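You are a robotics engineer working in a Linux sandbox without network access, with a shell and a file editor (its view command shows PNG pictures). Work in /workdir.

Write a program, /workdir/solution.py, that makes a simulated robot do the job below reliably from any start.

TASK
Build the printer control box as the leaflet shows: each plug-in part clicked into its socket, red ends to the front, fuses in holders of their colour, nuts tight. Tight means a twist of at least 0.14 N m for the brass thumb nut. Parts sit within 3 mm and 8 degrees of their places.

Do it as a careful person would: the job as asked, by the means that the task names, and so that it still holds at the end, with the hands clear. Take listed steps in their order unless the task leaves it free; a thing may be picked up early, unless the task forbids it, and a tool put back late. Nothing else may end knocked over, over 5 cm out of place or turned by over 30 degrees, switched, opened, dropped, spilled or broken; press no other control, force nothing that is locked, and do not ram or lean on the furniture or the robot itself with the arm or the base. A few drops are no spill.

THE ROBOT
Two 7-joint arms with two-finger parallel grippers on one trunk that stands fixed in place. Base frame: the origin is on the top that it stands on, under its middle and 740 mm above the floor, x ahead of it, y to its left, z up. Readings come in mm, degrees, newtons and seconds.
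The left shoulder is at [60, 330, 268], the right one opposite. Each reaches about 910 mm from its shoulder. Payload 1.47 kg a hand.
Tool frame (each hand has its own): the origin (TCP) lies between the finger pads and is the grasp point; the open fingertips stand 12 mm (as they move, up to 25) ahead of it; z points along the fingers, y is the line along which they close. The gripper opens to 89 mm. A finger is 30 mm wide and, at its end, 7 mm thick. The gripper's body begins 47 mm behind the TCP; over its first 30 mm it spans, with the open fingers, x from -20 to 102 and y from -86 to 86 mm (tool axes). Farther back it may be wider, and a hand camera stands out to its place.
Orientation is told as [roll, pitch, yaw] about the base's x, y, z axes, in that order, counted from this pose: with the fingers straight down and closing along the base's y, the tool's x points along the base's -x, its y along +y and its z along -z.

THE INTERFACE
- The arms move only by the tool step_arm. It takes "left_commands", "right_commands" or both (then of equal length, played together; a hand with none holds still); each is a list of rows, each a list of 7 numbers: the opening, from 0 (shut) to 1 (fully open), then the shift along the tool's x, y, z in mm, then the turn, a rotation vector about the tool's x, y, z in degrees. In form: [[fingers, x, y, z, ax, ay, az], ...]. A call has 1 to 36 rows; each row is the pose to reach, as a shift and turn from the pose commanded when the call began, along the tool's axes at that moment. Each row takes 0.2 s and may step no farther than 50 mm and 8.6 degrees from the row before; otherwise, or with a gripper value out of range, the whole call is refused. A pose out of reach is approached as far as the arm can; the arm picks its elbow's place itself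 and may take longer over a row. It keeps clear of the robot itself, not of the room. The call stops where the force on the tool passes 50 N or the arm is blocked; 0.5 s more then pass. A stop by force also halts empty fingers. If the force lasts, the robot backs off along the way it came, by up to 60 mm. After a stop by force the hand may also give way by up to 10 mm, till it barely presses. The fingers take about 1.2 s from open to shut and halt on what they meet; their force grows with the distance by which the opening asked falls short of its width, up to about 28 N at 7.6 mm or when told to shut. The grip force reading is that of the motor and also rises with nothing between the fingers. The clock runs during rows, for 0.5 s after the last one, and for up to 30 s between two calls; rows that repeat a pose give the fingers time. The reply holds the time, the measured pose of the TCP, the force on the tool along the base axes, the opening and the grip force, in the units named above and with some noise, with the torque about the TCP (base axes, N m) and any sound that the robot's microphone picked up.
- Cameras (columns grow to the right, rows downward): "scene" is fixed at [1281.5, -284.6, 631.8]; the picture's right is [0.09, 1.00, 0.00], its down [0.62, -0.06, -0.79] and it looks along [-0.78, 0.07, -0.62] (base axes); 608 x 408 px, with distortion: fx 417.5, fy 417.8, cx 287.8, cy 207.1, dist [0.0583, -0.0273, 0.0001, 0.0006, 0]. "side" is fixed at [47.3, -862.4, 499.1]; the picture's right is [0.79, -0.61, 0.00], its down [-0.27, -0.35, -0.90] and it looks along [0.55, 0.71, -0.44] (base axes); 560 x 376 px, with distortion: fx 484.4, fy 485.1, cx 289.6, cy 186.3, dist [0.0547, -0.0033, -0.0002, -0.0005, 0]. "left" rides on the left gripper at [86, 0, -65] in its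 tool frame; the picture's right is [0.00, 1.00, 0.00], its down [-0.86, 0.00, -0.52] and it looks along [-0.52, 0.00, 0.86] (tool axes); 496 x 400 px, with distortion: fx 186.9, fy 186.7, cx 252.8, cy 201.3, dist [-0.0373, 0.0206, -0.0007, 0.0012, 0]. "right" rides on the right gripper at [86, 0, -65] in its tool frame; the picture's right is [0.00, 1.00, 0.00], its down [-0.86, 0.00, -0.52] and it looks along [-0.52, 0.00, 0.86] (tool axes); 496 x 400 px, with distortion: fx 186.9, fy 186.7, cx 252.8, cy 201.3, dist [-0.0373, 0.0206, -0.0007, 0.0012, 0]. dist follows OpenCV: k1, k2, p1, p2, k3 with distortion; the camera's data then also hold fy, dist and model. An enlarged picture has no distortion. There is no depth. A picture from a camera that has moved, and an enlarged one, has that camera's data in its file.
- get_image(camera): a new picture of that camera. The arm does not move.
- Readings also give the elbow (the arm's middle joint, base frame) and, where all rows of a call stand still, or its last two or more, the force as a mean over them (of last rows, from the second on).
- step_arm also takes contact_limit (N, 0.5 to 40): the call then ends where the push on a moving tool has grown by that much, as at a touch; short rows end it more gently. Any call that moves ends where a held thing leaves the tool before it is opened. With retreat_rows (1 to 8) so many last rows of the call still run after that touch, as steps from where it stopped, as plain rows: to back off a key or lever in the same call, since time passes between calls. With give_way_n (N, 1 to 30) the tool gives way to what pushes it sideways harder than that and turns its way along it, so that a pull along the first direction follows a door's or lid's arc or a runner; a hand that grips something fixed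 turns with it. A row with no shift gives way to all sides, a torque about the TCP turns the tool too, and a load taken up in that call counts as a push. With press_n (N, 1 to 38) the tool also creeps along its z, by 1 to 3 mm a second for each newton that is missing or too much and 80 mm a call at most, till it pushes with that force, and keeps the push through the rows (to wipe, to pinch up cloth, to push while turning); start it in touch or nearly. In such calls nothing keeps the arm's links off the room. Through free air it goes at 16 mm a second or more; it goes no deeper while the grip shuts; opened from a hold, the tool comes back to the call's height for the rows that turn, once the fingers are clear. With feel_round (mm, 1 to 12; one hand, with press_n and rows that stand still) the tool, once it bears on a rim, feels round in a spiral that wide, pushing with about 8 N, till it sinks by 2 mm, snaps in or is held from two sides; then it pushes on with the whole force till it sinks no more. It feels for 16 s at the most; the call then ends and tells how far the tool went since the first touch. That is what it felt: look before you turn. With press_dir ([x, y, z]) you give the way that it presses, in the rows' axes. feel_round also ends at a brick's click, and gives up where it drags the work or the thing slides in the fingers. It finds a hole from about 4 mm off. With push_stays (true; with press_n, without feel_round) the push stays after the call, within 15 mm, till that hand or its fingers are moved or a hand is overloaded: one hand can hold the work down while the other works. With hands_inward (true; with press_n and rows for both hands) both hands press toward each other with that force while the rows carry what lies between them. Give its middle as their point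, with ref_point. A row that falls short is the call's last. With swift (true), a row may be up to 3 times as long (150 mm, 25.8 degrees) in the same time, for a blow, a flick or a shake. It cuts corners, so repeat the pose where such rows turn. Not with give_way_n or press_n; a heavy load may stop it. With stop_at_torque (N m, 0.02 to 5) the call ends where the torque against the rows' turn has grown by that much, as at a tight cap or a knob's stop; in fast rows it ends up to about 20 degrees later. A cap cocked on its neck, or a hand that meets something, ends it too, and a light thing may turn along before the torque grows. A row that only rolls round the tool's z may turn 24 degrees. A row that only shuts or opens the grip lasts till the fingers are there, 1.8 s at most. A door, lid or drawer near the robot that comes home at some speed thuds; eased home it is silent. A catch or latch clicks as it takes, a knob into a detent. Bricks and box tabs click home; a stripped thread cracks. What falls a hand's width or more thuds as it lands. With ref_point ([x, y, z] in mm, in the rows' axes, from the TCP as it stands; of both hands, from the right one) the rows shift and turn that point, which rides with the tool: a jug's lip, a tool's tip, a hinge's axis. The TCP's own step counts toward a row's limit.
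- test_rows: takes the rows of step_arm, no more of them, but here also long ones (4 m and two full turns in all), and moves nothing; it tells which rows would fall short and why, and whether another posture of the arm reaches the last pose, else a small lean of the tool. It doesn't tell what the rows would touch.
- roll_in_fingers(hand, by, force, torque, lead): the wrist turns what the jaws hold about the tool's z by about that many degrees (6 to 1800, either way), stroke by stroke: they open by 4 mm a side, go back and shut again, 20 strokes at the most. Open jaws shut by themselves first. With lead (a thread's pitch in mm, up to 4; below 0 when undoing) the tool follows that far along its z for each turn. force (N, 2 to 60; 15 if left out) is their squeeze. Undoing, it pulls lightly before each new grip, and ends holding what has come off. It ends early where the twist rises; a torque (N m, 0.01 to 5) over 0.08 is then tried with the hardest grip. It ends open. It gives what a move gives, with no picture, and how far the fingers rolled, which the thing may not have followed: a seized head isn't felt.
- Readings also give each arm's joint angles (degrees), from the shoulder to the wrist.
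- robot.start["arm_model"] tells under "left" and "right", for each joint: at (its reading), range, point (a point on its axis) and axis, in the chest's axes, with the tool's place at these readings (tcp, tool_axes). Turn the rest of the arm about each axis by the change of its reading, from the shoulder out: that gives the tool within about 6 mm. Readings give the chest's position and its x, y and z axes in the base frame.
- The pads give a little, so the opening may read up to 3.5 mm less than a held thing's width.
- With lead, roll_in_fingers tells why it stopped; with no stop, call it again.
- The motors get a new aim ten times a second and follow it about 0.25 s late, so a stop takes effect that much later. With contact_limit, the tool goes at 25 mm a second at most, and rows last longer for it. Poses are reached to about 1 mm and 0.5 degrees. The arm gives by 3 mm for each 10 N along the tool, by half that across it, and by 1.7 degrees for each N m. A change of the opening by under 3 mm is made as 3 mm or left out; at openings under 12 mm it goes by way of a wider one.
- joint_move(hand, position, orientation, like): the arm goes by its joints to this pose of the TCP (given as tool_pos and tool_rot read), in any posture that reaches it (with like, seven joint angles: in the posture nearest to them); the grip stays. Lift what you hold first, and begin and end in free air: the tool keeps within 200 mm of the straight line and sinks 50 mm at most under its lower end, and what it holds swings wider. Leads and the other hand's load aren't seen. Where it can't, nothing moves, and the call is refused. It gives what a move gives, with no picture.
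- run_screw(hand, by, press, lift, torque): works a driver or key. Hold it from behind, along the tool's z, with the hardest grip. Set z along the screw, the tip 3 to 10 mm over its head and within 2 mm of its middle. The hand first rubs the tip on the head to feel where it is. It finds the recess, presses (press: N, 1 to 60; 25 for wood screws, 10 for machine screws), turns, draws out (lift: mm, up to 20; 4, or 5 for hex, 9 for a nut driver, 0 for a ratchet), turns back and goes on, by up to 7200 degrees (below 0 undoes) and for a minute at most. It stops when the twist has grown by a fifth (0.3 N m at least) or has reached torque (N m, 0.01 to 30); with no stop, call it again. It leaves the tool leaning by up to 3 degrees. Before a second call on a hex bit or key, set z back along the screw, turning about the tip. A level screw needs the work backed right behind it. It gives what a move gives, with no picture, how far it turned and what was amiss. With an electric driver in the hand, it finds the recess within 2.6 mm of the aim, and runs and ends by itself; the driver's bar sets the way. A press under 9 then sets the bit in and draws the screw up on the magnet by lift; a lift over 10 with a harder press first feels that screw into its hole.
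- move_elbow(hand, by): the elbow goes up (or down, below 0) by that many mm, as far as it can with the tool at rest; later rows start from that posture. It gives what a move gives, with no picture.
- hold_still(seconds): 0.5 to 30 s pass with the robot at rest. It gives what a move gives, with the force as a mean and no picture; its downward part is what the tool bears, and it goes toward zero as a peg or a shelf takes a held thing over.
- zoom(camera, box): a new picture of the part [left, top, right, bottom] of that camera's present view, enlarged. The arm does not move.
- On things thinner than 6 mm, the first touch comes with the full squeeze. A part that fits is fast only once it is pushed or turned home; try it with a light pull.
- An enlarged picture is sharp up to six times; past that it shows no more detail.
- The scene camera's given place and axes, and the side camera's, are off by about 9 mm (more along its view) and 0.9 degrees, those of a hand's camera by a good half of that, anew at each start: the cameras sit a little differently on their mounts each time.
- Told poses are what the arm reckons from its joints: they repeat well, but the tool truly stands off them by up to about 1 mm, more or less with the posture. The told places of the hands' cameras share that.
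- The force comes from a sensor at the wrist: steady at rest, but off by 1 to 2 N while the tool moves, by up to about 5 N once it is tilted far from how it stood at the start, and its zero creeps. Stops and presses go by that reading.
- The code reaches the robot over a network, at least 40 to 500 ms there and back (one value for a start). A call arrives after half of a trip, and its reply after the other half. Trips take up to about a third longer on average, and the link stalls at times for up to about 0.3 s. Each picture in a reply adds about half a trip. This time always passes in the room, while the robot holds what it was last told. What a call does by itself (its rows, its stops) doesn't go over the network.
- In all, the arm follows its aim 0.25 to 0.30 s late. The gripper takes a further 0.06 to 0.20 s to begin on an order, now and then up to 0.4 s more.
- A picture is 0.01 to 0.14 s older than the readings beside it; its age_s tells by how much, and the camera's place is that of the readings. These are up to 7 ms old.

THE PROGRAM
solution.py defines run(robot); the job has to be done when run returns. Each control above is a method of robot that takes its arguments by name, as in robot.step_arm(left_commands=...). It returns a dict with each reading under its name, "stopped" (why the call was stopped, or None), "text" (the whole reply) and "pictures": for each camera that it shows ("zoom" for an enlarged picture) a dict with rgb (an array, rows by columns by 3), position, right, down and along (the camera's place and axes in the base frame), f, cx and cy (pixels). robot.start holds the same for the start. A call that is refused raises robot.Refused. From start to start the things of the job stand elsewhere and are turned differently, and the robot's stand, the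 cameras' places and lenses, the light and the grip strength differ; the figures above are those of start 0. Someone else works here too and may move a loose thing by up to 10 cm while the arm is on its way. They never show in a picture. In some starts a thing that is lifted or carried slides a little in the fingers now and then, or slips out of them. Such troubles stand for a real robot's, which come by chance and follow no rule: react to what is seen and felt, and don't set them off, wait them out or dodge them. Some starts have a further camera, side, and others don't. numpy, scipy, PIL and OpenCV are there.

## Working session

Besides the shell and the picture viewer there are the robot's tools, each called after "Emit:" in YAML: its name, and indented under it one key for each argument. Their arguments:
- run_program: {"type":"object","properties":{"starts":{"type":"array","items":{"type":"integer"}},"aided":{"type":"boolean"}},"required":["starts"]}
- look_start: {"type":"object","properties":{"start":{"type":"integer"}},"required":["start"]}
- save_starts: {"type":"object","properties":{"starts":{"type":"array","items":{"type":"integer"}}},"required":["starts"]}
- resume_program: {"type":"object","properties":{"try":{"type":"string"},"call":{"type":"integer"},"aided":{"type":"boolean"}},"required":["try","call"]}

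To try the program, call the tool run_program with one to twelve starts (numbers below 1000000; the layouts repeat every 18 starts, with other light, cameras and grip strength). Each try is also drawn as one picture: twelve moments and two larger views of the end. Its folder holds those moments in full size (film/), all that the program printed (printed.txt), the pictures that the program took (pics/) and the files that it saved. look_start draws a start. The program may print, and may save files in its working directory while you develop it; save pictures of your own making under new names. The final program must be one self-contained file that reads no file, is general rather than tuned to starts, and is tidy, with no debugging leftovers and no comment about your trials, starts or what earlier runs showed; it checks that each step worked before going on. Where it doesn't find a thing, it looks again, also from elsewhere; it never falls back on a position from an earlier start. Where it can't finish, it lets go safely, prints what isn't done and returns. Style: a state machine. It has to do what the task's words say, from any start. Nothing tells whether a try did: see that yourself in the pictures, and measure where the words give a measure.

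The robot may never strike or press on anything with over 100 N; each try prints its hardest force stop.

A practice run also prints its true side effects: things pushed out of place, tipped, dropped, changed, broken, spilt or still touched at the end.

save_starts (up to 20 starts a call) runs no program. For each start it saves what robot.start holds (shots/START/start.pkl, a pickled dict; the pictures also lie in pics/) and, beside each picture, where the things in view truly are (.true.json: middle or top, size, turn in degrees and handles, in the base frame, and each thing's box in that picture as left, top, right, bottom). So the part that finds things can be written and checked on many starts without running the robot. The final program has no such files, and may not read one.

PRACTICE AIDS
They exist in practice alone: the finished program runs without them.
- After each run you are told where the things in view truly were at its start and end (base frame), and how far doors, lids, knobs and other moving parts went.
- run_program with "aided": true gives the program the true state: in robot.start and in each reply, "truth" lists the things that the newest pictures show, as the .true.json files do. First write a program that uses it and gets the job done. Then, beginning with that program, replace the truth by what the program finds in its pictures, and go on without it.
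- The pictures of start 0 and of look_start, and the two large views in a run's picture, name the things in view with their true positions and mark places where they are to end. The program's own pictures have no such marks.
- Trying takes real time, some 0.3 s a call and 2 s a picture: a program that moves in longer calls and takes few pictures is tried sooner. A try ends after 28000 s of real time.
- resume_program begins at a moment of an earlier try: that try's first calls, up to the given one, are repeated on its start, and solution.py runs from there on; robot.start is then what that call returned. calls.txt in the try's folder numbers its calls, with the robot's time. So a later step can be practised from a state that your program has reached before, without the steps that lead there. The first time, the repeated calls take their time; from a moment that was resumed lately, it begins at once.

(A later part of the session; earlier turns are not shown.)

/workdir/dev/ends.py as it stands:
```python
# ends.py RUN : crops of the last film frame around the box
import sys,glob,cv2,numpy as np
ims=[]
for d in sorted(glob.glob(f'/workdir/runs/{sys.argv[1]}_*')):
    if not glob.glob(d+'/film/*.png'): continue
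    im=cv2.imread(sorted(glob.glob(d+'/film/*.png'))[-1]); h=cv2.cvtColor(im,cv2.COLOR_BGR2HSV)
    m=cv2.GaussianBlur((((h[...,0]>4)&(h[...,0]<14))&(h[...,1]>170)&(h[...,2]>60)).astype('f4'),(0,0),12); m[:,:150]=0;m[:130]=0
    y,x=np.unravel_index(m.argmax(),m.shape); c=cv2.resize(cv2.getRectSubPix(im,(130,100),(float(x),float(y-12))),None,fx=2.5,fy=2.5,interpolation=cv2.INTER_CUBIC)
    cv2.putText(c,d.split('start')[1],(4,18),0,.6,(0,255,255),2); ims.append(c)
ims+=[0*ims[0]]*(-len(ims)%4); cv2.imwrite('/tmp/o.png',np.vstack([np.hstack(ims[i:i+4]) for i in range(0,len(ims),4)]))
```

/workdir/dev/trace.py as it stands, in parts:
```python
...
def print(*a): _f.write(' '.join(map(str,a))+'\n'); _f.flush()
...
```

```bash
cd /workdir && cat src/p_job.py src/g_kinds.py
```

```text
# ----------------------------------------------------------------------------
# The job, as a state machine: each state does one step and returns the next
# ----------------------------------------------------------------------------
SURVEYS = ((250, 0), (175, 25), (215, -30), (160, -10))  # heights and spins of the hand
SEATED = 1.8  # the height over its seat up to which a part is taken to be on it
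TOLERANCE = 3.0  # what the task allows, where fitting the part again has not brought it lower
PATIENCE = 12  # setbacks that one place may have


class Job:
    def __init__(self, robot):
        self.robot = robot
        self.arms = [Arm(robot, side) for side in ("left", "right")]
        self.arm = self.bench = self.eyes = self.hands = None
        self.place = self.thing = self.move = None
        self.setbacks = Counter()  # by place and by part
        self.moves, self.refits = Counter(), Counter()  # by place
        self.attempt = None  # the tool's pose for which the hand is making, to take a part or to set it down
        self.surveys = itertools.cycle(SURVEYS)
        self.area = SEARCH_AREA  # where to search next
        self.bearings = []  # from which parts have been looked at
        self.doubted = None  # where the hand's camera last missed a part from above

    def run(self):
        state = self.find_box
        while state:
            try:
                state = state()
            except (Setback, ValueError, cv2.error) as setback:  # a picture that cannot be evaluated is a setback too
                print(f"{self.place.name if self.place else 'setting up'}: {setback}")
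                self.setbacks.update({self.place, self.thing})
                state = partial(self.recover, setback) if self.setbacks[self.place] < PATIENCE else self.finish

    def set_up(self, kit, correction):
        self.arm.correction, self.bench = correction, Bench(kit, [arm.kinematics.shoulder for arm in self.arms])
        self.eyes, self.hands = Eyes(self.arm, self.bench), Hands(self.arm, self.bench)

    def find_box(self):
        """Finds the box, gives the work to the arm in front of it and looks at it from all sides."""
        pictures, tries = self.robot.start["pictures"], self.setbacks[None]
        if tries:
            pictures = {name: self.robot.get_image(camera=name)["pictures"][name] for name in pictures}
        kit = guess_kit([View(picture) for picture in pictures.values()])
        self.arm, idle = sorted(self.arms, key=lambda arm: apply(inverse(kit), arm.kinematics.shoulder)[1])
        idle.fold_away()
        self.set_up(kit, np.eye(4))
        views = self.eyes.box_views(25 * (tries % 3))
        self.set_up(*fit_walls(views, *fit_outline(views, kit)))
        return partial(self.feel_box, views)

    def feel_box(self, views):
        """Touches the box's floor, as pictures tell its height only roughly."""
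        floor = apply(self.bench.kit, BOX_FLOOR) + fingertip(0) * EZ
        tools = [pose(floor, turn(EZ, yaw) @ DOWN) for yaw in range(0, 360, 15)]
        tool = tools[self.eyes.go_to_any([shifted(T, 75 * EZ) for T in tools], 0)]
        self.arm.set_opening(0)
        rise = self.arm.approach(tool, EZ, (18, 7, 1, -5, -9))
        self.hands.rise(80)
        if abs(rise) > 7:
            raise Setback("the box's floor is not where it was seen")
        return partial(self.calibrate, views, self.bench.kit[2, 3] + rise)

    def calibrate(self, views, level):
        """Looks over the whole table and calibrates the hand's camera on all pictures of the box."""
        survey = self.eyes.survey_views(SEARCH_AREA, *next(self.surveys))
        self.set_up(*fit_walls(views + survey, self.bench.kit, self.arm.correction, level))
        self.bench.ground = Ground(self.bench.kit, survey)
        return partial(self.take_stock, survey)

    def search(self):
        """Looks for the parts that are unaccounted for, each time from elsewhere."""
        area, self.area = self.area, SEARCH_AREA
        return partial(self.take_stock, self.eyes.survey_views(area, *next(self.surveys)))

    def take_stock(self, views):
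        self.bench.discover(views)
        if not self.place and any(map(self.bench.lacking, KINDS.values())) and self.setbacks[None] < 2:
            raise Setback("not all parts are in view")
        return self.choose

    def choose(self):
        """Takes up a place of the leaflet's next step, and a part for it."""
        self.place, self.thing = next((place for place in self.bench.places if not place.part), None), None
        if not self.place:
            return self.finish
        due = [place for place in self.bench.places if not place.part and place.step == self.place.step]
        ranks = {(place, thing): (min(distance(thing.pose, place.pose), 25), self.setbacks[thing] // 2,
                                  tilt_of(thing.pose) > 30, -thing.score)
                 for place in due for thing in self.bench.loose() if thing.kind is place.kind}
        if not ranks:
            raise Lost("no such part is in view")
        self.place, self.thing = min(ranks, key=ranks.get)
        return self.inspect

    def inspect(self, then=None):
        """Looks closely at how the part lies."""
        thing, bench, views, guesses = self.thing, self.bench, [], [self.thing.pose]
        for leeway in (10, 30):
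            views += self.eyes.close_views(thing, self.bearings, leeway + 12)
            bench.screen(views, [thing])
            floors = bench.floors(thing.kind, thing.middle, leeway)
            found, thing.score = search_pose(thing.kind, views, bench.ground, thing.middle, leeway, floors,
                                             guesses=guesses)
            guesses.append(found)
            if thing.score > FOUND + 0.2:
                break
        twins = [twin for twin in bench.of_kind(thing.kind) if twin is not thing]
        if thing.score < FOUND or any(distance(found, twin.pose) < 8 for twin in twins):
            bench.mistaken.append(thing)
            raise Lost("the part is not where it was seen")
        thing.pose = bench.at_rest(thing.kind, found) if thing.staged else found
        return then or self.plan

    def plan(self):
        """Works out the part's next move; a neighbour that is in the way is moved first."""
        thing = self.thing
        if self.moves[self.place] >= 4 + 3 * self.setbacks[self.place]:
            self.bench.mishaps.clear()
            raise Setback("the part has been moved often and is not fitted yet")
        self.moves[self.place] += 1
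        self.move = next_move(self.arm.kinematics, self.bench, thing, self.place)
        if self.move:
            return self.reach
        gaps = {other: other.boxes.clearance(thing.boxes, enough=60.0)[0]
                for other in self.bench.loose() if other is not thing}
        neighbours = [other for other in gaps if gaps[other] < 60 and self.setbacks[other] < self.setbacks[thing]]
        if not neighbours:
            raise Setback("no grasp reaches the part")
        self.thing = min(neighbours, key=gaps.get)
        self.setbacks.update({self.place, self.thing})
        return self.inspect

    def reach(self):
        """Brings the open fingers over the part and makes sure that it is still there."""
        thing, move, tool = self.thing, self.move, self.move.start @ self.move.grasp
        self.attempt, as_gripped = tool, inverse(thing.pose) @ move.start
        self.arm.set_opening(move.opening)
        self.arm.travel(shifted(tool, HOVER * way_out(tool)), self.bench.obstacles(), move.postures[0])
        confirmed = self.doubted is not None and np.linalg.norm(self.doubted - thing.middle) < 3
        if not self.hands.refind(thing) and not confirmed:
            self.doubted = thing.middle
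            raise Setback("the part is not seen under the hand")
        thing.pose = thing.pose @ as_gripped
        return self.grip

    def grip(self):
        self.hands.grip(self.thing, self.move)
        self.arm.clicked = False
        in_place = self.move.place is self.place and self.place.has(self.thing, self.place.joint.inside)
        if not in_place:
            self.hands.lift()
        self.attempt = None
        return self.seat if in_place else self.insert if self.move.place else self.set_down

    def set_down(self):
        self.attempt = self.move.target @ self.move.grasp
        self.hands.carry(self.move, 25)
        if self.arm.approach(self.move.target @ self.hands.grasp, EZ, (3, -6), 2.5) > 12:
            raise Setback("the part met something above the board")
        self.attempt, self.thing.staged = None, True
        self.hands.let_go()
        self.hands.rise()
        return self.inspect if self.thing.kind is self.place.kind else self.choose

    def put_back(self):
        self.hands.rise(20)
        planner = Planner(self.arm.kinematics, self.bench, self.thing)
        self.move = planner.put_back(self.move, self.hands.grasp, self.arm.joints)
        return self.set_down()

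    def insert(self):
        place = self.move.place
        self.hands.carry(self.move, place.joint.mouth + 12)
        for _ in range(3):
            if self.hands.insert(place):
                return self.seat
            self.arm.shift(14 * EZ, stride=3)
            self.hands.study_hold()
        raise Setback("the part does not find its way in")

    def seat(self):
        """Presses the held part onto its seat, or screws it down, and lets go."""
        place = self.move.place
        self.hands.push(place.joint.forces[1:2])
        if place.joint.fit == "thread":
            self.hands.tighten(place.seat_for(self.thing))
        self.hands.let_go()
        self.hands.rise()
        if place is not self.place:
            return self.inspect
        return self.push_home if place.joint.forces and not self.arm.clicked else self.verify

    def push_home(self):
        self.hands.push_home(self.thing.kind, self.place.seat_for(self.thing), self.place.joint.forces[2:])
        return self.verify

    def verify(self):
        """A part counts as fitted once it was heard to click in, or is seen on its seat."""
        thing, place = self.thing, self.place
        thing.pose = place.seat_for(thing)
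        if place.joint.fit == "snap":
            if self.arm.clicked:
                return self.tick_off
            if self.setbacks[place] < 2:
                raise Setback("the part did not click")
        self.arm.set_opening(max(self.arm.opening, 44))
        if self.hands.refind(thing, (0.7, 0.7, 3), (3, 3, 3)) and place.has(thing, SEATED):
            return self.tick_off
        return partial(self.inspect, self.tick_off)

    def tick_off(self):
        if not self.place.has(self.thing, SEATED if self.refits[self.place] < 2 else TOLERANCE):
            self.refits[self.place] += 1
            raise Setback("the part is not on its seat")
        self.place.part, self.thing.pose = self.thing, self.place.seat_for(self.thing)
        return self.choose

    def recover(self, setback):
        """Puts down what the hand holds, or searches for what has gone astray."""
        if not (self.bench and self.bench.ground):
            return self.find_box
        if self.attempt is not None:
            self.bench.mishaps.append(self.attempt)
            self.attempt = None
        if self.hands.held and self.hands.holds():
            return self.put_back
        trail = [self.thing.middle] if self.thing and isinstance(setback, Lost) else []
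        if self.hands.held:
            trail = [self.move.start[:3, 3], self.arm.tool[:3, 3]]
            self.hands.let_go()
        if self.arm.bulk().at(self.arm.tool).clearance(self.bench.obstacles())[0] < 12:
            self.hands.rise()
        if trail:
            self.bench.things.remove(self.thing)
            self.thing, trail = None, apply(self.bench.to_kit, trail)[:, :2]
            self.area = np.clip([trail.min(0) - 135, trail.max(0) + 135], *SEARCH_AREA)
        return self.choose if self.thing else self.search

    def finish(self):
        """Lets go, takes the hand clear and tells what is not done."""
        if self.hands:
            with suppress(Setback):
                if self.hands.held and self.hands.holds():
                    self.put_back()
            with suppress(Setback):
                if self.hands.held:
                    self.arm.shift(-200 * EZ, stride=4, contact_limit=3)
                    self.hands.let_go()
                self.hands.rise()
                self.arm.line(self.arm.raised(self.arm.aim, self.bench.kit[2, 3] + 220))
        undone = [place.name for place in (self.bench.places if self.bench else leaflet_places(None)) if not place.part]
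        print(f"Not done: {', '.join(undone)}." if undone else "The control box is built.")


def run(robot):
    Job(robot).run()
# ----------------------------------------------------------------------------
# Kinds of parts
# ----------------------------------------------------------------------------
@dataclass(eq=False)
class Handle:
    """A block of a part that the fingers can shut on, along one of the part's axes."""

    axis: int
    low: np.ndarray
    high: np.ndarray
    cost: float

    @property
    def width(self):
        return (self.high - self.low)[self.axis]


def handles(axes, xs, ys, zs, cost=0.0):
    corners = block("", xs, ys, zs).corners
    return [Handle("xyz".index(axis), corners.min(0), corners.max(0), cost) for axis in axes]


class Kind:
    """A kind of part: its shape, the colour that marks it out, its handles and the ways it can lie."""

    def __init__(self, name, count, solids, mark, grips,
                 symmetry=1, tumbles=True, bulk=None, reversible=False, sides="xy"):
        self.name, self.count, self.mark, self.handles, self.tumbles = name, count, mark, grips, tumbles
        self.shape = Shape(solids, 1.0 if tumbles else 2.5)
        self.boxes = Boxes.around(bulk or solids)
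        self.symmetries = np.array([turn(EZ, 360 * k / symmetry) for k in range(symmetry)])
        self.spins = self.symmetries[:max(symmetry // 2, 1)]
        self.tops = [EZ, -EZ][:1 + reversible]
        if reversible:
            self.symmetries = np.vstack([self.symmetries, self.symmetries @ turn(EX, 180)])
        self.sides = [self.settled(sign * np.eye(3)["xy".index(axis)]) for axis in sides * tumbles for sign in SIGNS]
        ups = [up for up in itertools.product((0, 1, -1), repeat=3) if any(up)]
        self.rests = [swing(up, EZ) for up in (ups if tumbles else itertools.product((0, 1, -1), (0, 1, -1), (10,)))]

    def settled(self, up):
        """The direction in the part that points up once it has been laid down with about this one up."""
        planes = face_planes(self.shape.hull)
        depths = -planes @ (*self.shape.middle, 1) / np.maximum(-planes[:, :3] @ up, 1e-6)
        return -planes[depths.argmin(), :3]

    def turned(self, T, axes):
        """The pose T, turned about the part's middle by a turn given in the part's frame."""
        return T @ pose(self.shape.middle - axes @ self.shape.middle, axes)

    @cached_property
    def aspects(self):
        return Aspects(self.shape, 48 if self.tumbles else 128)


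KINDS = {kind.name: kind for kind in (
    Kind("mainboard", 1, mainboard_solids(), "green", handles("y", 36, (-9, 3), (2, 21.6)), tumbles=False),
    Kind("lid", 1, lid_solids(), "grey", handles("xy", 46.8, 46.8, (33, 43)), symmetry=2, tumbles=False,
         bulk=[block("", 180, 110, (30, 33)), block("", 173, 110, (0, 30)), block("", 46.8, 46.8, (33, 43))]),
    Kind("guard", 1, guard_solids(), "yellow", handles("x", 47, 47, (0, 9)), symmetry=4,
         bulk=[block("", 47, 47, (0, 9))]),
    Kind("fan", 1, fan_solids(), "black", handles("x", 40, 40, (0, 20)) + handles("z", 40, 40, (0, 20), 3), symmetry=4),
    Kind("nut", 2, nut_solids(), "brass", handles("x", 21.6, 8, (0, 12)) + handles("z", 15, 15, (0, 12), 3),
         symmetry=24, bulk=[block("", 21.6, 21.6, (0, 12))], reversible=True, sides=""),
    Kind("driver", 5, driver_solids(), "blue",
         handles("xy", 13, 12.9, (9, 21.7)) + handles("xy", 15, (-10.9, 10.3), (7, 8.6), 1)
         + handles("z", 13, 12.9, (0, 21.7), 1) + handles("x", 13, 18, (0.5, 7), 3), sides="x"),
    Kind("relay", 1, relay_solids(), "blue",
         handles("xy", 19, 15, (7, 22)) + handles("z", 16, 12, (0, 22), 1), symmetry=2),
    Kind("terminal", 3, terminal_solids(), "green", handles("xy", 15, 12, (7, 21)) + handles("z", 13, 9, (0, 21), 1)),
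    *(Kind(f"{colour} fuse", 1, fuse_solids(colour), colour,
           handles("xy", 5.5, 19, (7, 20)) + handles("z", 3.6, 14.5, (0, 20), 2), symmetry=2)
      for colour in ("red", "yellow")),
    Kind("wifi", 1, wifi_solids(), "purple",
         handles("xy", (-4.5, 11.5), 13, (8.6, 17.5)) + handles("xy", 24.8, 15.9, (7, 8.6), 2)
         + handles("z", (-4.5, 9), 11, (0, 17.5), 1) + handles("x", 18, 11, (0.5, 7), 3), sides="y"),
    Kind("grommet", 2, grommet_solids(), "black",
         handles("xy", 12, 23.6, (0, 21.7)) + handles("z", 12, 23.6, (0, 21.7), 1), symmetry=2,
         bulk=[block("", 12, 23.6, (0, 21.7))]))}
BOX = Kind("box", 1, box_walls(), "orange", [], tumbles=False)
HOLDERS = Kind("fuse holders", 1, fuse_holders(), "black", [])


@dataclass(eq=False)
class Thing:
    """One part, where it was last seen."""

    kind: Kind
    pose: np.ndarray
    score: float = 1.0
    staged: bool = False  # whether the hand has set it down

    @property
    def middle(self):
        return apply(self.pose, self.kind.shape.middle)

    @property
    def boxes(self):
        return self.kind.boxes.at(self.pose)

    @property
    def corners(self):
        return apply(self.pose, self.kind.shape.hull)
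```

```bash
cd /workdir && cat src/n_plan.py src/h_search.py
```

```text
# ----------------------------------------------------------------------------
# Planning: a grasp that suits both where a part lies and where it is to go
# ----------------------------------------------------------------------------
GAPS = ((5.0, 0.0), (3.2, 0.6), (2.2, 1.5))  # between pad and part while the hand is open, with their costs
RELEASE_GAP = 2.0
LEAST_OPENING = 12.5
HOVER = 32.0
LARGEST_DROP = 6.0  # of a part that is let go because the hand has met the board first
STRAINS = (5, 10, 40)  # what is asked of the arm, at first and at the most


def opening_for(width, gap):
    return min(max(width + 2 * gap, LEAST_OPENING), FULL_OPENING)


def way_out(tool):
    """Upward, in the plane of the pads."""
    return unit(EZ - tool[2, 1] * tool[:3, 1])


@dataclass(eq=False)
class Grasps:
    """All the ways to lay the pads on one handle with the tool turned one way; in the part's frame."""

    kind: Kind
    handle: Handle
    axes: np.ndarray

    @cached_property
    def tool(self):
        middle = (self.handle.low + self.handle.high) / 2
        return pose(middle - fingertip(self.handle.width) * self.axes[:, 2], self.axes)

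    @cached_property
    def choices(self):
        """The tool's shifts at which the pads hold enough of the handle and nothing else of the part; their costs."""
        size, width = self.handle.high - self.handle.low, self.handle.width
        steps = [(np.arange(12) - 5.5) / 12 * side if k != self.handle.axis else (0,) for k, side in enumerate(size)]
        face, whole = lattice(*steps) @ self.axes, np.prod(size) / width
        offsets = lattice([x for x in range(-19, 20) if abs(x) > 11 or x % 2 == 0], (0,), np.arange(-9, 12, 0.7))
        insets = np.minimum(PAD_HALF_WIDTH - np.abs(face[:, 0] - offsets[:, :1]), offsets[:, 2:] - face[:, 2])
        covered = ramp(insets, 0.3, 2.3)
        areas = covered.mean(1) * whole
        off_centre = np.abs(covered @ face[:, 0]) / np.maximum(covered.sum(1), 1)
        fingers = hand_boxes(width + 12, width + 0.9).grown((1.2, 0, 1.4)).at(self.tool)
        shifts = offsets @ self.axes.T
        good = (areas > 11) & (fingers.clearance(self.kind.boxes, shifts, 1.0) > 0)
        return shifts[good], (60 / np.maximum(areas, 1) + 0.1 * off_centre + 0.03 * np.abs(offsets[:, 0]))[good]


@cache
def grasps_of(kind):
    found = []
    for handle, angle, sign in itertools.product(kind.handles, range(0, 360, 5), SIGNS):
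        across = sign * np.eye(3)[handle.axis]
        along = turn(across, angle) @ np.eye(3)[handle.axis - 1]
        found.append(Grasps(kind, handle, np.column_stack([np.cross(across, along), across, along])))
    return found


@dataclass
class Move:
    """One carry of a part, from its pose to a target pose."""

    start: np.ndarray
    target: np.ndarray
    grasp: np.ndarray  # the tool in the part's frame
    width: float
    opening: float
    cost: float
    postures: tuple  # of the arm, at the start and at the target
    place: object = None  # the place that the part is fitted into; none where it is only set down


@dataclass
class Goal:
    """Poses, all with the same side up, in which a move may leave a part."""

    targets: np.ndarray
    costs: np.ndarray
    most_lean: float = 76.0
    place: object = None
    suits: object = field(default=lambda k: True)
    known: dict = field(default_factory=dict)  # postures and strains, by grasps


class Planner:
    def __init__(self, kinematics, bench, thing, most_strain=STRAINS[-1]):
        self.kinematics, self.bench, self.kind, self.most_strain = kinematics, bench, thing.kind, most_strain
        self.standing = Boxes.join([bench.standing([thing]), bench.beyond])

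    def crowding(self, hand, tool, shifts):
        """The cost of having the hand at each shift from a pose; without end where it does not fit."""
        hand = hand.at(tool)
        costs = np.full(len(shifts), np.inf)
        above = hand.clearance(self.bench.floor, shifts, 3.0)
        fits = above > 0.6
        if fits.any():
            room = hand.clearance(self.standing, shifts[fits], 7.0)
            costs[fits] = np.where(room > 1.0, 4 / np.maximum(room, 1) - 4 / 7 + 0.8 / above[fits], np.inf)
        return costs

    def arm_is_clear(self, joints):
        return links_are_clear(self.kinematics, joints, Boxes.join([self.standing, self.bench.floor]))

    def take_costs(self, grasps, gripped, lying):
        """For each choice of the grasps: the cost of taking the part where it lies, and the opening to do it with."""
        shifts, costs = grasps.choices
        tool, width, shifts = gripped @ grasps.tool, grasps.handle.width, shifts @ gripped[:3, :3].T
        spans = [np.abs(apply(inverse(tool) @ T, self.kind.shape.hull)[:, 1]).max() for T in (lying, gripped)]
        openings = np.array([opening_for(width, gap + max(spans[0] - spans[1], 0)) for gap, _ in GAPS]).round(1)
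        each = np.full((len(GAPS), len(shifts)), np.inf)
        for k in reversed(range(len(GAPS))):
            each[k] = GAPS[k][1] + self.crowding(hand_boxes(openings[k], width, 6), tool, shifts)
            if each[k].min() == np.inf:
                break
        if each.min() < np.inf:
            pinches_more = hand_boxes(width, 0).at(tool).clearance(self.standing, shifts, 1.0) < 0
            each += 6 * pinches_more
            fingers, part = hand_boxes(openings[0]).at(tool), self.kind.boxes.at(lying)
            for rise in (5, 12, 20):
                each[:, fingers.clearance(part, shifts + rise * way_out(tool), 1.0) < 0.6] = np.inf
        return costs + each.min(0), openings[each.argmin(0)]

    def release_costs(self, grasps, target):
        """For each choice of the grasps: the cost of letting the part go at a target."""
        hand = hand_boxes(grasps.handle.width + 2 * RELEASE_GAP, grasps.handle.width, 6)
        return self.crowding(hand, target @ grasps.tool, grasps.choices[0] @ target[:3, :3].T)

    def endings(self, goal, grasps, most_strain):
        """Index, posture and cost of each target of a goal to which the arm can bring the part with these grasps."""
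        if grasps not in goal.known:
            samples = goal.targets[::1 if goal.place else 11]
            if len(grasps.choices[0]) and any(self.release_costs(grasps, target).min() < np.inf for target in samples):
                goal.known[grasps] = self.kinematics.take_up(goal.targets @ grasps.tool, 12.0)
            else:
                goal.known[grasps] = None, goal.costs + np.inf
        postures, strains = goal.known[grasps]
        return [(k, postures[k], strains[k] + goal.costs[k]) for k in np.nonzero(strains < most_strain)[0]]

    def search(self, start, goals, skews=(np.eye(3),), foresight=False):
        """The cheapest move from the start pose to one of the goals.

        A skew is a turn that the shutting fingers give the part.
        In foresight any move will do, but it has to leave the arm some slack.
        """
        most_strain, options = self.most_strain * (0.7 if foresight else 1), []
        alongs = np.array([grasps.axes[:, 2] for grasps in grasps_of(self.kind)])
        for spin, skew, goal in itertools.product(self.kind.spins, skews, goals):
            T = self.kind.turned(start, start[:3, :3].T @ skew @ start[:3, :3] @ spin)
            ups = np.array([T[2, :3], goal.targets[0, 2, :3]])
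            first_leans, last_leans = np.degrees(np.arccos(np.clip(-ups @ alongs.T, -1, 1)))
            costs = (first_leans / 33) ** 2 + 2 * last_leans / goal.most_lean + 3 * (last_leans / goal.most_lean) ** 4
            costs += angle_between(skew, np.eye(3)) / 5
            allowed = (first_leans < 78) & (last_leans <= goal.most_lean + 1)
            options += [(costs[k], grasps_of(self.kind)[k], T, goal) for k in np.nonzero(allowed)[0]]
        options = [option for option in options if not foresight or self.endings(option[3], option[1], most_strain)]
        if not options:
            return None
        tools = np.array([T @ grasps.tool for _, grasps, T, _ in options])
        postures, strains = self.kinematics.take_up(tools, 9.0)
        for mishap in self.bench.mishaps:
            if distance(mishap, start) < self.kind.shape.radius + 30:
                shut_alike, point_alike = np.abs(np.sum(tools[:, :3, 1:3] * mishap[:3, 1:3], 1)).T > 0.92
                strains += shut_alike * (2 + 2.5 * point_alike)
        bases, moves = strains + [cost + grasps.handle.cost for cost, grasps, *_ in options], []
        for index in [index for index in np.argsort(bases) if strains[index] < most_strain]:
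            (_, grasps, T, goal), base, posture = options[index], bases[index], postures[index]
            if len(moves) >= (1 if foresight else 5) or any(move.cost < base + 1 for move in moves):
                break
            endings = sorted((cost + 0.002 * np.abs(end - posture).max(), k, end)
                             for k, end, cost in self.endings(goal, grasps, most_strain))
            if not endings or not self.arm_is_clear(posture):
                continue
            taking, openings = self.take_costs(grasps, T, start)
            suitable = (ending for ending in endings if taking.min() < np.inf and goal.suits(ending[1]))
            for cost, k, end in itertools.islice(suitable, 25):
                target = goal.targets[k]
                total = taking + self.release_costs(grasps, target)
                grasp = shifted(grasps.tool, grasps.choices[0][total.argmin()])
                fits = total.min() < np.inf and self.arm_is_clear(end)
                if fits and self.can_reach(T @ grasp, posture) and self.can_reach(target @ grasp, end):
                    moves.append(Move(T, target, grasp, grasps.handle.width, openings[total.argmin()],
                                      base + cost + total.min(), (posture, end), goal.place))
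                    break
        return min(moves, key=lambda move: move.cost, default=None)

    def can_reach(self, tool, posture):
        outward = 6 * unit(tool[:3, 3] - self.kinematics.shoulder)
        goals = [shifted(tool, outward + rise * way_out(tool)) for rise in (0, HOVER)]
        return self.kinematics.solve(goals, posture)[1].all()

    def fitted(self, place):
        targets = np.array([self.kind.turned(place.pose, axes) for axes in self.kind.symmetries])
        return [Goal(group, np.zeros(len(group)), place.joint.most_lean, place)
                for group in np.split(targets, len(self.kind.tops))]

    @cached_property
    def spots(self):
        """Free spots on the kit board to set the part down on, with their costs."""
        radius = self.kind.shape.radius
        inset = 0.6 * radius + 12
        xs, ys = (np.arange(low + inset, high - inset, 10.0) for low, high in BOARD.T)
        points = apply(self.bench.kit, lattice(xs, ys, (0,)))
        room = self.standing.distances(points + 3 * EZ).min(1) - radius
        reach = np.linalg.norm((points - self.kinematics.shoulder)[:, :2], axis=1)
        awkward = (np.maximum(np.abs(reach - 470) - 110, 0) / 70) ** 2
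        costs = np.where(room > 10, 40 / np.clip(room, 10, 50) + awkward, np.inf)
        for mishap in self.bench.mishaps:
            costs += 3 * (np.linalg.norm((points - mishap[:3, 3])[:, :2], axis=1) < 45)
        spots = []
        while costs.min() < 12 and len(spots) < 24:
            spots.append((points[costs.argmin()], costs.min()))
            costs = np.where(np.linalg.norm(points - spots[-1][0], axis=1) < 55, np.inf, costs)
        return spots

    def laid_down(self, ups, then=()):
        """For each side, the goal of lying on a free spot with that side up, one move away from a later goal."""
        goals = []
        for up in ups if self.spots else ():
            targets, costs = [], []
            for (spot, cost), yaw in itertools.product(self.spots, range(0, 360, 20)):
                axes = turn(EZ, yaw) @ swing(up, EZ)
                heights = self.kind.shape.hull @ axes[2]
                targets.append(pose(spot - axes @ self.kind.shape.middle * (1, 1, 0) - heights.min() * EZ, axes))
                costs.append(cost + 0.5 * axes[:, 2] @ unit((spot - self.kinematics.shoulder) * (1, 1, 0)))
            goals.append(Goal(np.array(targets), np.array(costs) - min(costs)))
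            if then:
                goals[-1].suits = cache(partial(self.leads_to, then, targets))
        return goals

    def leads_to(self, goals, starts, k):
        return self.search(starts[k], goals, foresight=True)

    def put_back(self, move, grasp, joints):
        """The move, ended on a free spot instead: with the part lying as it lay, or else with the fingers upright."""
        hand = hand_boxes(move.opening, move.width)
        for goal in self.laid_down([move.start[2, :3], -grasp[:3, 2]]):
            tools = goal.targets @ grasp
            if hand.at(tools[0]).clearance(self.bench.floor)[0] < -LARGEST_DROP:
                continue
            ends, strains = self.kinematics.take_up(tools, 12.0)
            for k in np.argsort(goal.costs + strains + 0.01 * np.abs(ends - joints).max(1)):
                fits = strains[k] < np.inf and hand.at(tools[k]).clearance(self.standing)[0] > 4
                if fits and self.arm_is_clear(ends[k]):
                    return replace(move, target=goal.targets[k], postures=(joints, ends[k]), place=None)
        return replace(move, target=move.start, postures=move.postures[::-1], place=None)

    def elsewhere(self, start, then=()):
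        """A move to a free spot that leaves the part lying much as it does; it may turn as the fingers shut."""
        for side in sorted([*np.eye(3), *-np.eye(3)], key=lambda side: -side @ start[2, :3]):
            if side @ start[2, :3] <= 0.5:
                break
            up = self.kind.settled(side)
            flatten = swing(start[:3, :3] @ up, EZ)
            tilts = [np.eye(3)] + [flatten] * int(angle_between(flatten, np.eye(3)) > 6)
            skews = [turn(EZ, yaw) @ tilt for yaw in (0, -12, 12, -24, 24, -36, 36) for tilt in tilts]
            move = self.search(start, self.laid_down([up], () if side[2] < 0 else then), skews)
            if move:
                return move
        return None

    def plans(self, place, start):
        """Moves that bring the part nearer to its place, or none, in turn: the most direct first."""
        fitted = self.fitted(place)
        yield self.search(start, fitted)
        if "fuse" in self.kind.name and tilt_of(start) > 30:
            upright = [goal for holder in self.bench.free_holders() for goal in self.fitted(holder)]
        else:
            upright = self.laid_down(self.kind.tops, fitted)
        yield self.search(start, upright)
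        yield self.search(start, self.laid_down(self.kind.sides, fitted + upright))
        yield self.elsewhere(start, fitted + upright)


def next_move(kinematics, bench, thing, place):
    """A part's next move toward a place, or out of the way if it is not for that place.

    A detour is better than a contorted arm, but not a second detour.
    """
    planners = [Planner(kinematics, bench, thing, most_strain) for most_strain in STRAINS]
    if thing.kind is not place.kind:
        return next(filter(None, (planner.elsewhere(thing.pose) for planner in planners)), None)
    easy, hard, utmost = (planner.plans(place, thing.pose) for planner in planners)
    order = [easy, easy, hard, hard, easy, easy, hard, hard] if thing.staged else [easy] * 4 + [hard] * 4
    return next(filter(None, map(next, order + [utmost] * 4)), None)


# ----------------------------------------------------------------------------
# Finding how a part lies: a search over its poses by colours and edges
# ----------------------------------------------------------------------------
SLANTS = 8  # edge directions that are told apart
FLIPS = [turn(axis, 180) for axis in (EX, EY, EZ)]  # turns that leave a part looking much the same


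def sphere(count):
    z, angle = 1 - (2 * np.arange(count) + 1) / count, np.arange(count) * 2.39996
    return np.c_[np.sqrt(1 - z**2) * np.cos(angle), np.sqrt(1 - z**2) * np.sin(angle), z]


class Aspects:
    """A few face points and edge points of a shape, for each side that it can be seen from."""

    def __init__(self, shape, count):
        self.sides = sphere(220)
        faces, edges, weights = [], [], []
        for side in self.sides:
            chosen, areas = shape.seen_faces(shape.middle + 300 * side)
            faces.append(chosen[evenly(areas, count)])
            chosen = shape.seen_edges(shape.middle + 300 * side)
            lengths = np.linalg.norm(np.cross(shape.edge_ways[chosen], side), axis=1) * shape.spacing
            edges.append(chosen[evenly(lengths, count)])
            weights.append(areas.sum())
        self.face_points, self.face_stuffs = shape.face_points[faces] - shape.middle, shape.face_stuffs[faces]
        self.edge_points, self.edge_ways = shape.edge_points[edges] - shape.middle, shape.edge_ways[edges]
        self.area = np.mean(weights)
        self.weights = np.array(weights) / self.area


def edge_evidence(flat, scale, contrast):
    """For each edge direction, how surely a picture has such an edge at each pixel."""
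    gx, gy = (cv2.Sobel(flat, cv2.CV_32F, *order, scale=scale / 8) for order in ((1, 0), (0, 1)))
    xx, yy, xy = (cv2.GaussianBlur(np.einsum("ijk,ijk->ij", a, b), (0, 0), 1.0)
                  for a, b in ((gx, gx), (gy, gy), (gx, gy)))
    power = np.hypot(xx - yy, 2 * xy) + 1e-6
    strength = np.maximum(np.sqrt(power) - 0.7 * cv2.blur(np.minimum(np.sqrt(power), 4), (11, 11)) - 0.3, 0)
    strength /= strength + 0.62 * contrast
    angles = 2 * np.pi * np.arange(SLANTS, dtype=np.float32) / SLANTS
    return [strength * ramp(((yy - xx) * np.cos(a) - 2 * xy * np.sin(a)) / power, 0.35, 0.85) for a in angles]


class Clues:
    """What one view says about a part near a point, laid out on the level of that point."""

    def __init__(self, view, ground, kind, centre, leeway):
        shape = kind.shape
        self.view, self.kind, self.centre = view, kind, centre
        self.cell = min(shape.radius / 20, 2.0)
        self.half = int((1.7 * shape.radius + leeway + 8) / self.cell)
        fine = (np.arange(4 * self.half + 2) - 2 * self.half - 0.5) * self.cell / 2
        coarse = np.arange(-self.half, self.half + 1) * self.cell
        points = grid(coarse, coarse) + centre
        rays = (points[::3, ::3] - view.eye).reshape(-1, 3)
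        sight = centre - view.eye
        seen = view.sees(view.eye + rays * ((sight @ sight) / (rays @ sight))[:, None])
        seen = seen.reshape(points[::3, ::3].shape[:2]).astype(np.float32)
        seen = cv2.erode(cv2.resize(seen, points.shape[:2], interpolation=cv2.INTER_NEAREST), np.ones((3, 3)))
        pitch = self.cell / 2 * view.f / (sight @ view.camera[:3, 2])
        tones = view.tones if pitch < 1.5 else cv2.GaussianBlur(view.tones, (0, 0), 0.4 * pitch)
        flat = sample(tones, view.project(grid(fine, fine) + centre))
        edges = edge_evidence(flat, 1 / min(pitch, np.sqrt(pitch)), shape.contrast)
        edges = [cv2.resize(e, points.shape[:2], interpolation=cv2.INTER_AREA) for e in edges]
        self.colours = ground.evidence(view, points, shape.stuffs) * seen
        self.maps = []
        for blur in (1.8, 1.1, 0.6):
            spread = cv2.getStructuringElement(cv2.MORPH_ELLIPSE, (3, 3))
            layers = [*self.colours, *((cv2.dilate(e, spread, iterations=int(blur + 0.3)) - 0.3) * seen for e in edges)]
            self.maps.append(np.array([cv2.GaussianBlur(layer, (0, 0), blur) for layer in layers]).ravel())

    def lay(self, offsets):
        """Where points, given from the centre, come to lie in the maps."""
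        eye = self.view.eye - self.centre
        return (eye[:2] + (offsets[..., :2] - eye[:2]) * (eye[2] / (eye[2] - offsets[..., 2:]))) / self.cell

    def index(self, layers, places):
        side = 2 * self.half + 1
        cells = np.clip(np.rint(places).astype(np.int32) + self.half, 0, side - 1)
        return ((layers * side + cells[..., 1]) * side + cells[..., 0]).astype(np.int32)

    def rate(self, axes, offsets, shifts, stage):
        """A quick score for each pose (axes, and the middle's offset) with each further shift."""
        aspects = self.kind.aspects
        side = np.argmax((self.view.eye - self.centre) @ axes @ aspects.sides.T, axis=1)
        back = axes.transpose(0, 2, 1)
        faces = self.index(aspects.face_stuffs[side], self.lay(aspects.face_points[side] @ back + offsets[:, None]))
        points = aspects.edge_points[side] @ back + offsets[:, None]
        places = self.lay(points)
        ways = self.lay(points + aspects.edge_ways[side] @ back) - places
        slants = np.rint(np.arctan2(ways[..., 1], ways[..., 0]) * SLANTS / np.pi).astype(int) % SLANTS
        edges = self.index(len(self.colours) + slants, places)
        steps = (np.rint(self.lay(shifts)) @ (1, 2 * self.half + 1)).astype(np.int32)
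        colour, edge = (self.maps[stage].take(at[:, :, None] + steps, mode="clip").mean(1) for at in (faces, edges))
        return colour * aspects.weights[side, None] + 1.5 * edge

    def colour_score(self, T):
        """How well the colours fit on the part, less how much its mark spills past its outline."""
        shape = self.kind.shape
        chosen, areas = shape.seen_faces(apply(inverse(T), self.view.eye))
        at = self.index(shape.face_stuffs[chosen], self.lay(apply(T, shape.face_points[chosen]) - self.centre))
        outline = self.lay(apply(T, shape.hull) - self.centre)
        ways = np.array([turn(EZ, angle)[:2, 0] for angle in range(0, 360, 15)])
        middle = outline.mean(0)
        ring = middle + ways * (((outline - middle) @ ways.T).max(0)[:, None] + 3)
        spill = np.maximum(self.colours.ravel()[self.index(shape.stuffs.index(self.kind.mark), ring)], 0).mean()
        return self.colours.ravel()[at] @ areas / ((areas.sum() + self.kind.aspects.area) / 2) - spill


def lattice(*axes):
    return np.array(list(itertools.product(*axes)), float)


def distinct(kind, axes, offsets, scores, count, apart):
    """The best poses, leaving out those that resemble a better one."""
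    scores, kept = scores.copy(), []
    while len(kept) < count and scores.max() > -np.inf:
        best = np.argmax(scores)
        kept.append(best)
        likeness = np.einsum("nij,sij->ns", axes, axes[best] @ kind.symmetries).max(1)
        close = np.linalg.norm(offsets - offsets[best], axis=1) < kind.shape.radius / 4
        scores[close & (likeness > 1 + 2 * np.cos(np.radians(apart)))] = -np.inf
    return kept


def search_pose(kind, views, ground, centre, leeway, floors, finalists=5, flips=FLIPS, guesses=()):
    """The best-fitting pose of a part that lies within the leeway of a point, on one of the floors; and its score."""
    shape = kind.shape
    clues = [Clues(view, ground, kind, centre, leeway) for view in views]
    cell = clues[0].cell
    step = min(20.0, 800 / shape.radius)
    axes = np.array([turn(EZ, yaw) @ rest for rest in kind.rests for yaw in np.arange(0, 360, step)])
    axes = axes[distinct(kind, axes, np.zeros((len(axes), 3)), np.zeros(len(axes)), len(axes), step / 3)]
    heights = -((shape.hull - shape.middle) @ axes[:, 2].T).min(0)
    offsets = np.outer(heights + min(floors) - centre[2], EZ)
    span = np.arange(-round(leeway / cell / 4), round(leeway / cell / 4) + 1) * cell * 4
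    shifts = lattice(span, span, np.array(floors) - min(floors))
    shifts = shifts[np.hypot(shifts[:, 0], shifts[:, 1]) < leeway + 3 * cell]
    around = lattice(*[(0, -1, 1)] * 3)
    for stage, (count, shift) in enumerate(((24, 2.0), (12, 1.0), (finalists, 0))):
        scores = np.hstack([sum(clue.rate(axes, offsets, some, stage) for clue in clues)
                            for some in np.array_split(shifts, len(shifts) // 250 + 1)])
        offsets = offsets + shifts[scores.argmax(1)]
        kept = distinct(kind, axes, offsets, scores.max(1), count, 1.2 * step)
        axes, offsets = axes[kept], offsets[kept]
        if shift:
            turns = Rotation.from_rotvec(around * step / (2 + 2 * stage), degrees=True).as_matrix()
            axes, offsets = (turns @ axes[:, None]).reshape(-1, 3, 3), np.repeat(offsets, len(turns), axis=0)
            shifts = around * shift * cell

    def refine(T):
        T, edges = fit_edges(shape, T, views, (9, 6) * (not kind.tumbles) + REACHES)
        in_sight = sum(view.sees(apply(T, shape.hull)).mean() for view in views) / min(len(views), 2)
        grounded = ramp(np.abs(apply(T, shape.hull)[:, 2].min() - np.array(floors)).min(), 12, 3)
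        return T, (edges + 0.5 * np.mean([clue.colour_score(T) for clue in clues])) * min(in_sight / 0.7, 1) * grounded

    finds = [pose(centre + offset - R @ shape.middle, R) for R, offset in zip(axes, offsets)]
    best = best_fit(map(refine, [*guesses, *finds]))
    return best_fit([best] + [refine(kind.turned(best[0], flip)) for flip in flips])
```

```bash
cd /workdir && cat runs/033_start5415/printed.txt | head -40; ls runs/033_start5415 runs/033_start5415/film; grep -n "heard\|left the\|leaves" runs/033_start5415/calls.txt | head -30; sed -n 1,5p runs/033_start5415/calls.txt
```

```text
driver 2: the arm did not get there: stopped (right hand): the held thing left the tool; the commanded pose is now the measured one
driver 2: the part met something above the board
driver 4: the fingers shut on nothing
driver 4: the arm could not come down: stopped in row 3 (right hand): the held thing left the tool; the commanded pose is now the measured one
driver 4: the part is not where it was seen
driver 5: no such part is in view
driver 5: the part is not where it was seen
driver 5: no such part is in view
driver 5: the part is not where it was seen
driver 5: the part is not where it was seen
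driver 5: the part is not where it was seen
driver 5: no such part is in view
driver 5: the part is not where it was seen
driver 5: the part is not where it was seen
driver 5: the part is not where it was seen
driver 5: no such part is in view
driver 5: the part is not seen under the hand
Not done: driver 5, relay, wifi, terminal 1, terminal 2, terminal 3, yellow fuse, red fuse, grommet 1, grommet 2, lid, nut 1, nut 2, fan, guard.
runs/033_start5415:
calls.txt
film
film.png
pics
printed.txt
solution.py

runs/033_start5415/film:
00_0s.png
01_40s.png
02_102s.png
03_150s.png
04_212s.png
05_314s.png
06_480s.png
07_665s.png
08_912s.png
09_1071s.png
10_1280s.png
11_1446s.png
1 2.5 s joint_move
2 7.0 s joint_move
3 7.1 s zoom
4 8.7 s joint_move
5 8.8 s zoom
```

```bash
cd /workdir && for d in runs/032_* runs/033_*; do echo "== $d"; cat $d/printed.txt | cut -c1-140 | head -12; done
```

```text
== runs/032_start3602
driver 5: the fingers shut on nothing
yellow fuse: the part has slipped out of the fingers
yellow fuse: the part has slipped out of the fingers
yellow fuse: the part has been moved often and is not fitted yet
yellow fuse: the part has been moved often and is not fitted yet
yellow fuse: the part has been moved often and is not fitted yet
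yellow fuse: the part has been moved often and is not fitted yet
yellow fuse: the part has been moved often and is not fitted yet
yellow fuse: the part has been moved often and is not fitted yet
yellow fuse: the part has been moved often and is not fitted yet
yellow fuse: the part has been moved often and is not fitted yet
yellow fuse: the part has been moved often and is not fitted yet
== runs/032_start3603
driver 4: the part has turned too far in the fingers
The control box is built.
== runs/032_start3605
nut 2: the part is not where it was seen
The control box is built.
== runs/032_start3607
terminal 2: the part is not where it was seen
The control box is built.
== runs/032_start3608
guard: the part has turned too far in the fingers
The control box is built.
== runs/032_start3610
The control box is built.
== runs/032_start3611
driver 3: the fingers met something 28 mm above their grasp
driver 5: the fingers met something 27 mm above their grasp
terminal 2: the part does not find its way in
The control box is built.
== runs/032_start3612
The control box is built.
== runs/032_start3613
The control box is built.
== runs/032_start3614
driver 1: the part has slipped out of the fingers
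driver 4: the arm could not rise: stopped in row 1 (right hand): the held thing left the tool; the commanded pose is now the measured one
The control box is built.
== runs/032_start3617
driver 5: the part is not where it was seen
red fuse: the fingers shut on nothing
red fuse: the part is not seen under the hand
guard: joint_move was refused: it found no way there; nothing moved
The control box is built.
== runs/033_start5400
terminal 3: the part is not where it was seen
The control box is built.
== runs/033_start5401
relay: the part is not seen under the hand
relay: the part is not where it was seen
The control box is built.
== runs/033_start5402
mainboard: the arm did not get there: stopped (left hand): the held thing left the tool; the commanded pose is now the measured one
mainboard: no such part is in view
mainboard: no such part is in view
mainboard: no such part is in view
mainboard: no such part is in view
mainboard: no such part is in view
mainboard: the part is not where it was seen
mainboard: no such part is in view
mainboard: no such part is in view
mainboard: no such part is in view
mainboard: no such part is in view
mainboard: no such part is in view
== runs/033_start5403
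driver 2: the part is not seen under the hand
driver 5: the part is not where it was seen
terminal 2: the arm did not get there: stopped (right hand): the held thing left the tool; the commanded pose is now the measured one
The control box is built.
== runs/033_start5404
driver 1: the part is not seen under the hand
driver 2: the arm did not get there: stopped (right hand): the held thing left the tool; the commanded pose is now the measured one
driver 5: the part is not where it was seen
driver 5: the part is not where it was seen
grommet 1: the arm could not rise: stopped in row 2 (right hand): the held thing left the tool; the commanded pose is now the measured one
The control box is built.
== runs/033_start5406
driver 4: the part has slipped out of the fingers
driver 5: the part is not seen under the hand
driver 5: the part is not where it was seen
The control box is built.
== runs/033_start5408
driver 1: the pose is out of reach
driver 4: the part met something above the board
The control box is built.
== runs/033_start5409
The control box is built.
== runs/033_start5411
driver 2: the fingers met something 28 mm above their grasp
driver 3: the part is not seen under the hand
driver 5: the part is not where it was seen
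The control box is built.
== runs/033_start5415
driver 2: the arm did not get there: stopped (right hand): the held thing left the tool; the commanded pose is now the measured one
driver 2: the part met something above the board
driver 4: the fingers shut on nothing
driver 4: the arm could not come down: stopped in row 3 (right hand): the held thing left the tool; the commanded pose is now the measured o
driver 4: the part is not where it was seen
driver 5: no such part is in view
driver 5: the part is not where it was seen
driver 5: no such part is in view
driver 5: the part is not where it was seen
driver 5: the part is not where it was seen
driver 5: the part is not where it was seen
driver 5: no such part is in view
== runs/033_start5416
driver 4: the part has turned too far in the fingers
terminal 1: the arm did not get there: stopped (right hand): the held thing left the tool; the commanded pose is now the measured one
lid: the arm could not rise: stopped in row 1 (right hand): the held thing left the tool; the commanded pose is now the measured one
The control box is built.
== runs/033_start5417
guard: joint_move was refused: it found no way there; nothing moved
The control box is built.
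```

```bash
cd /workdir && python3 dev/ends.py 033 && python3 -c "
from PIL import Image; print(Image.open('/tmp/o.png').size)"
```

```text
(1300, 750)
```

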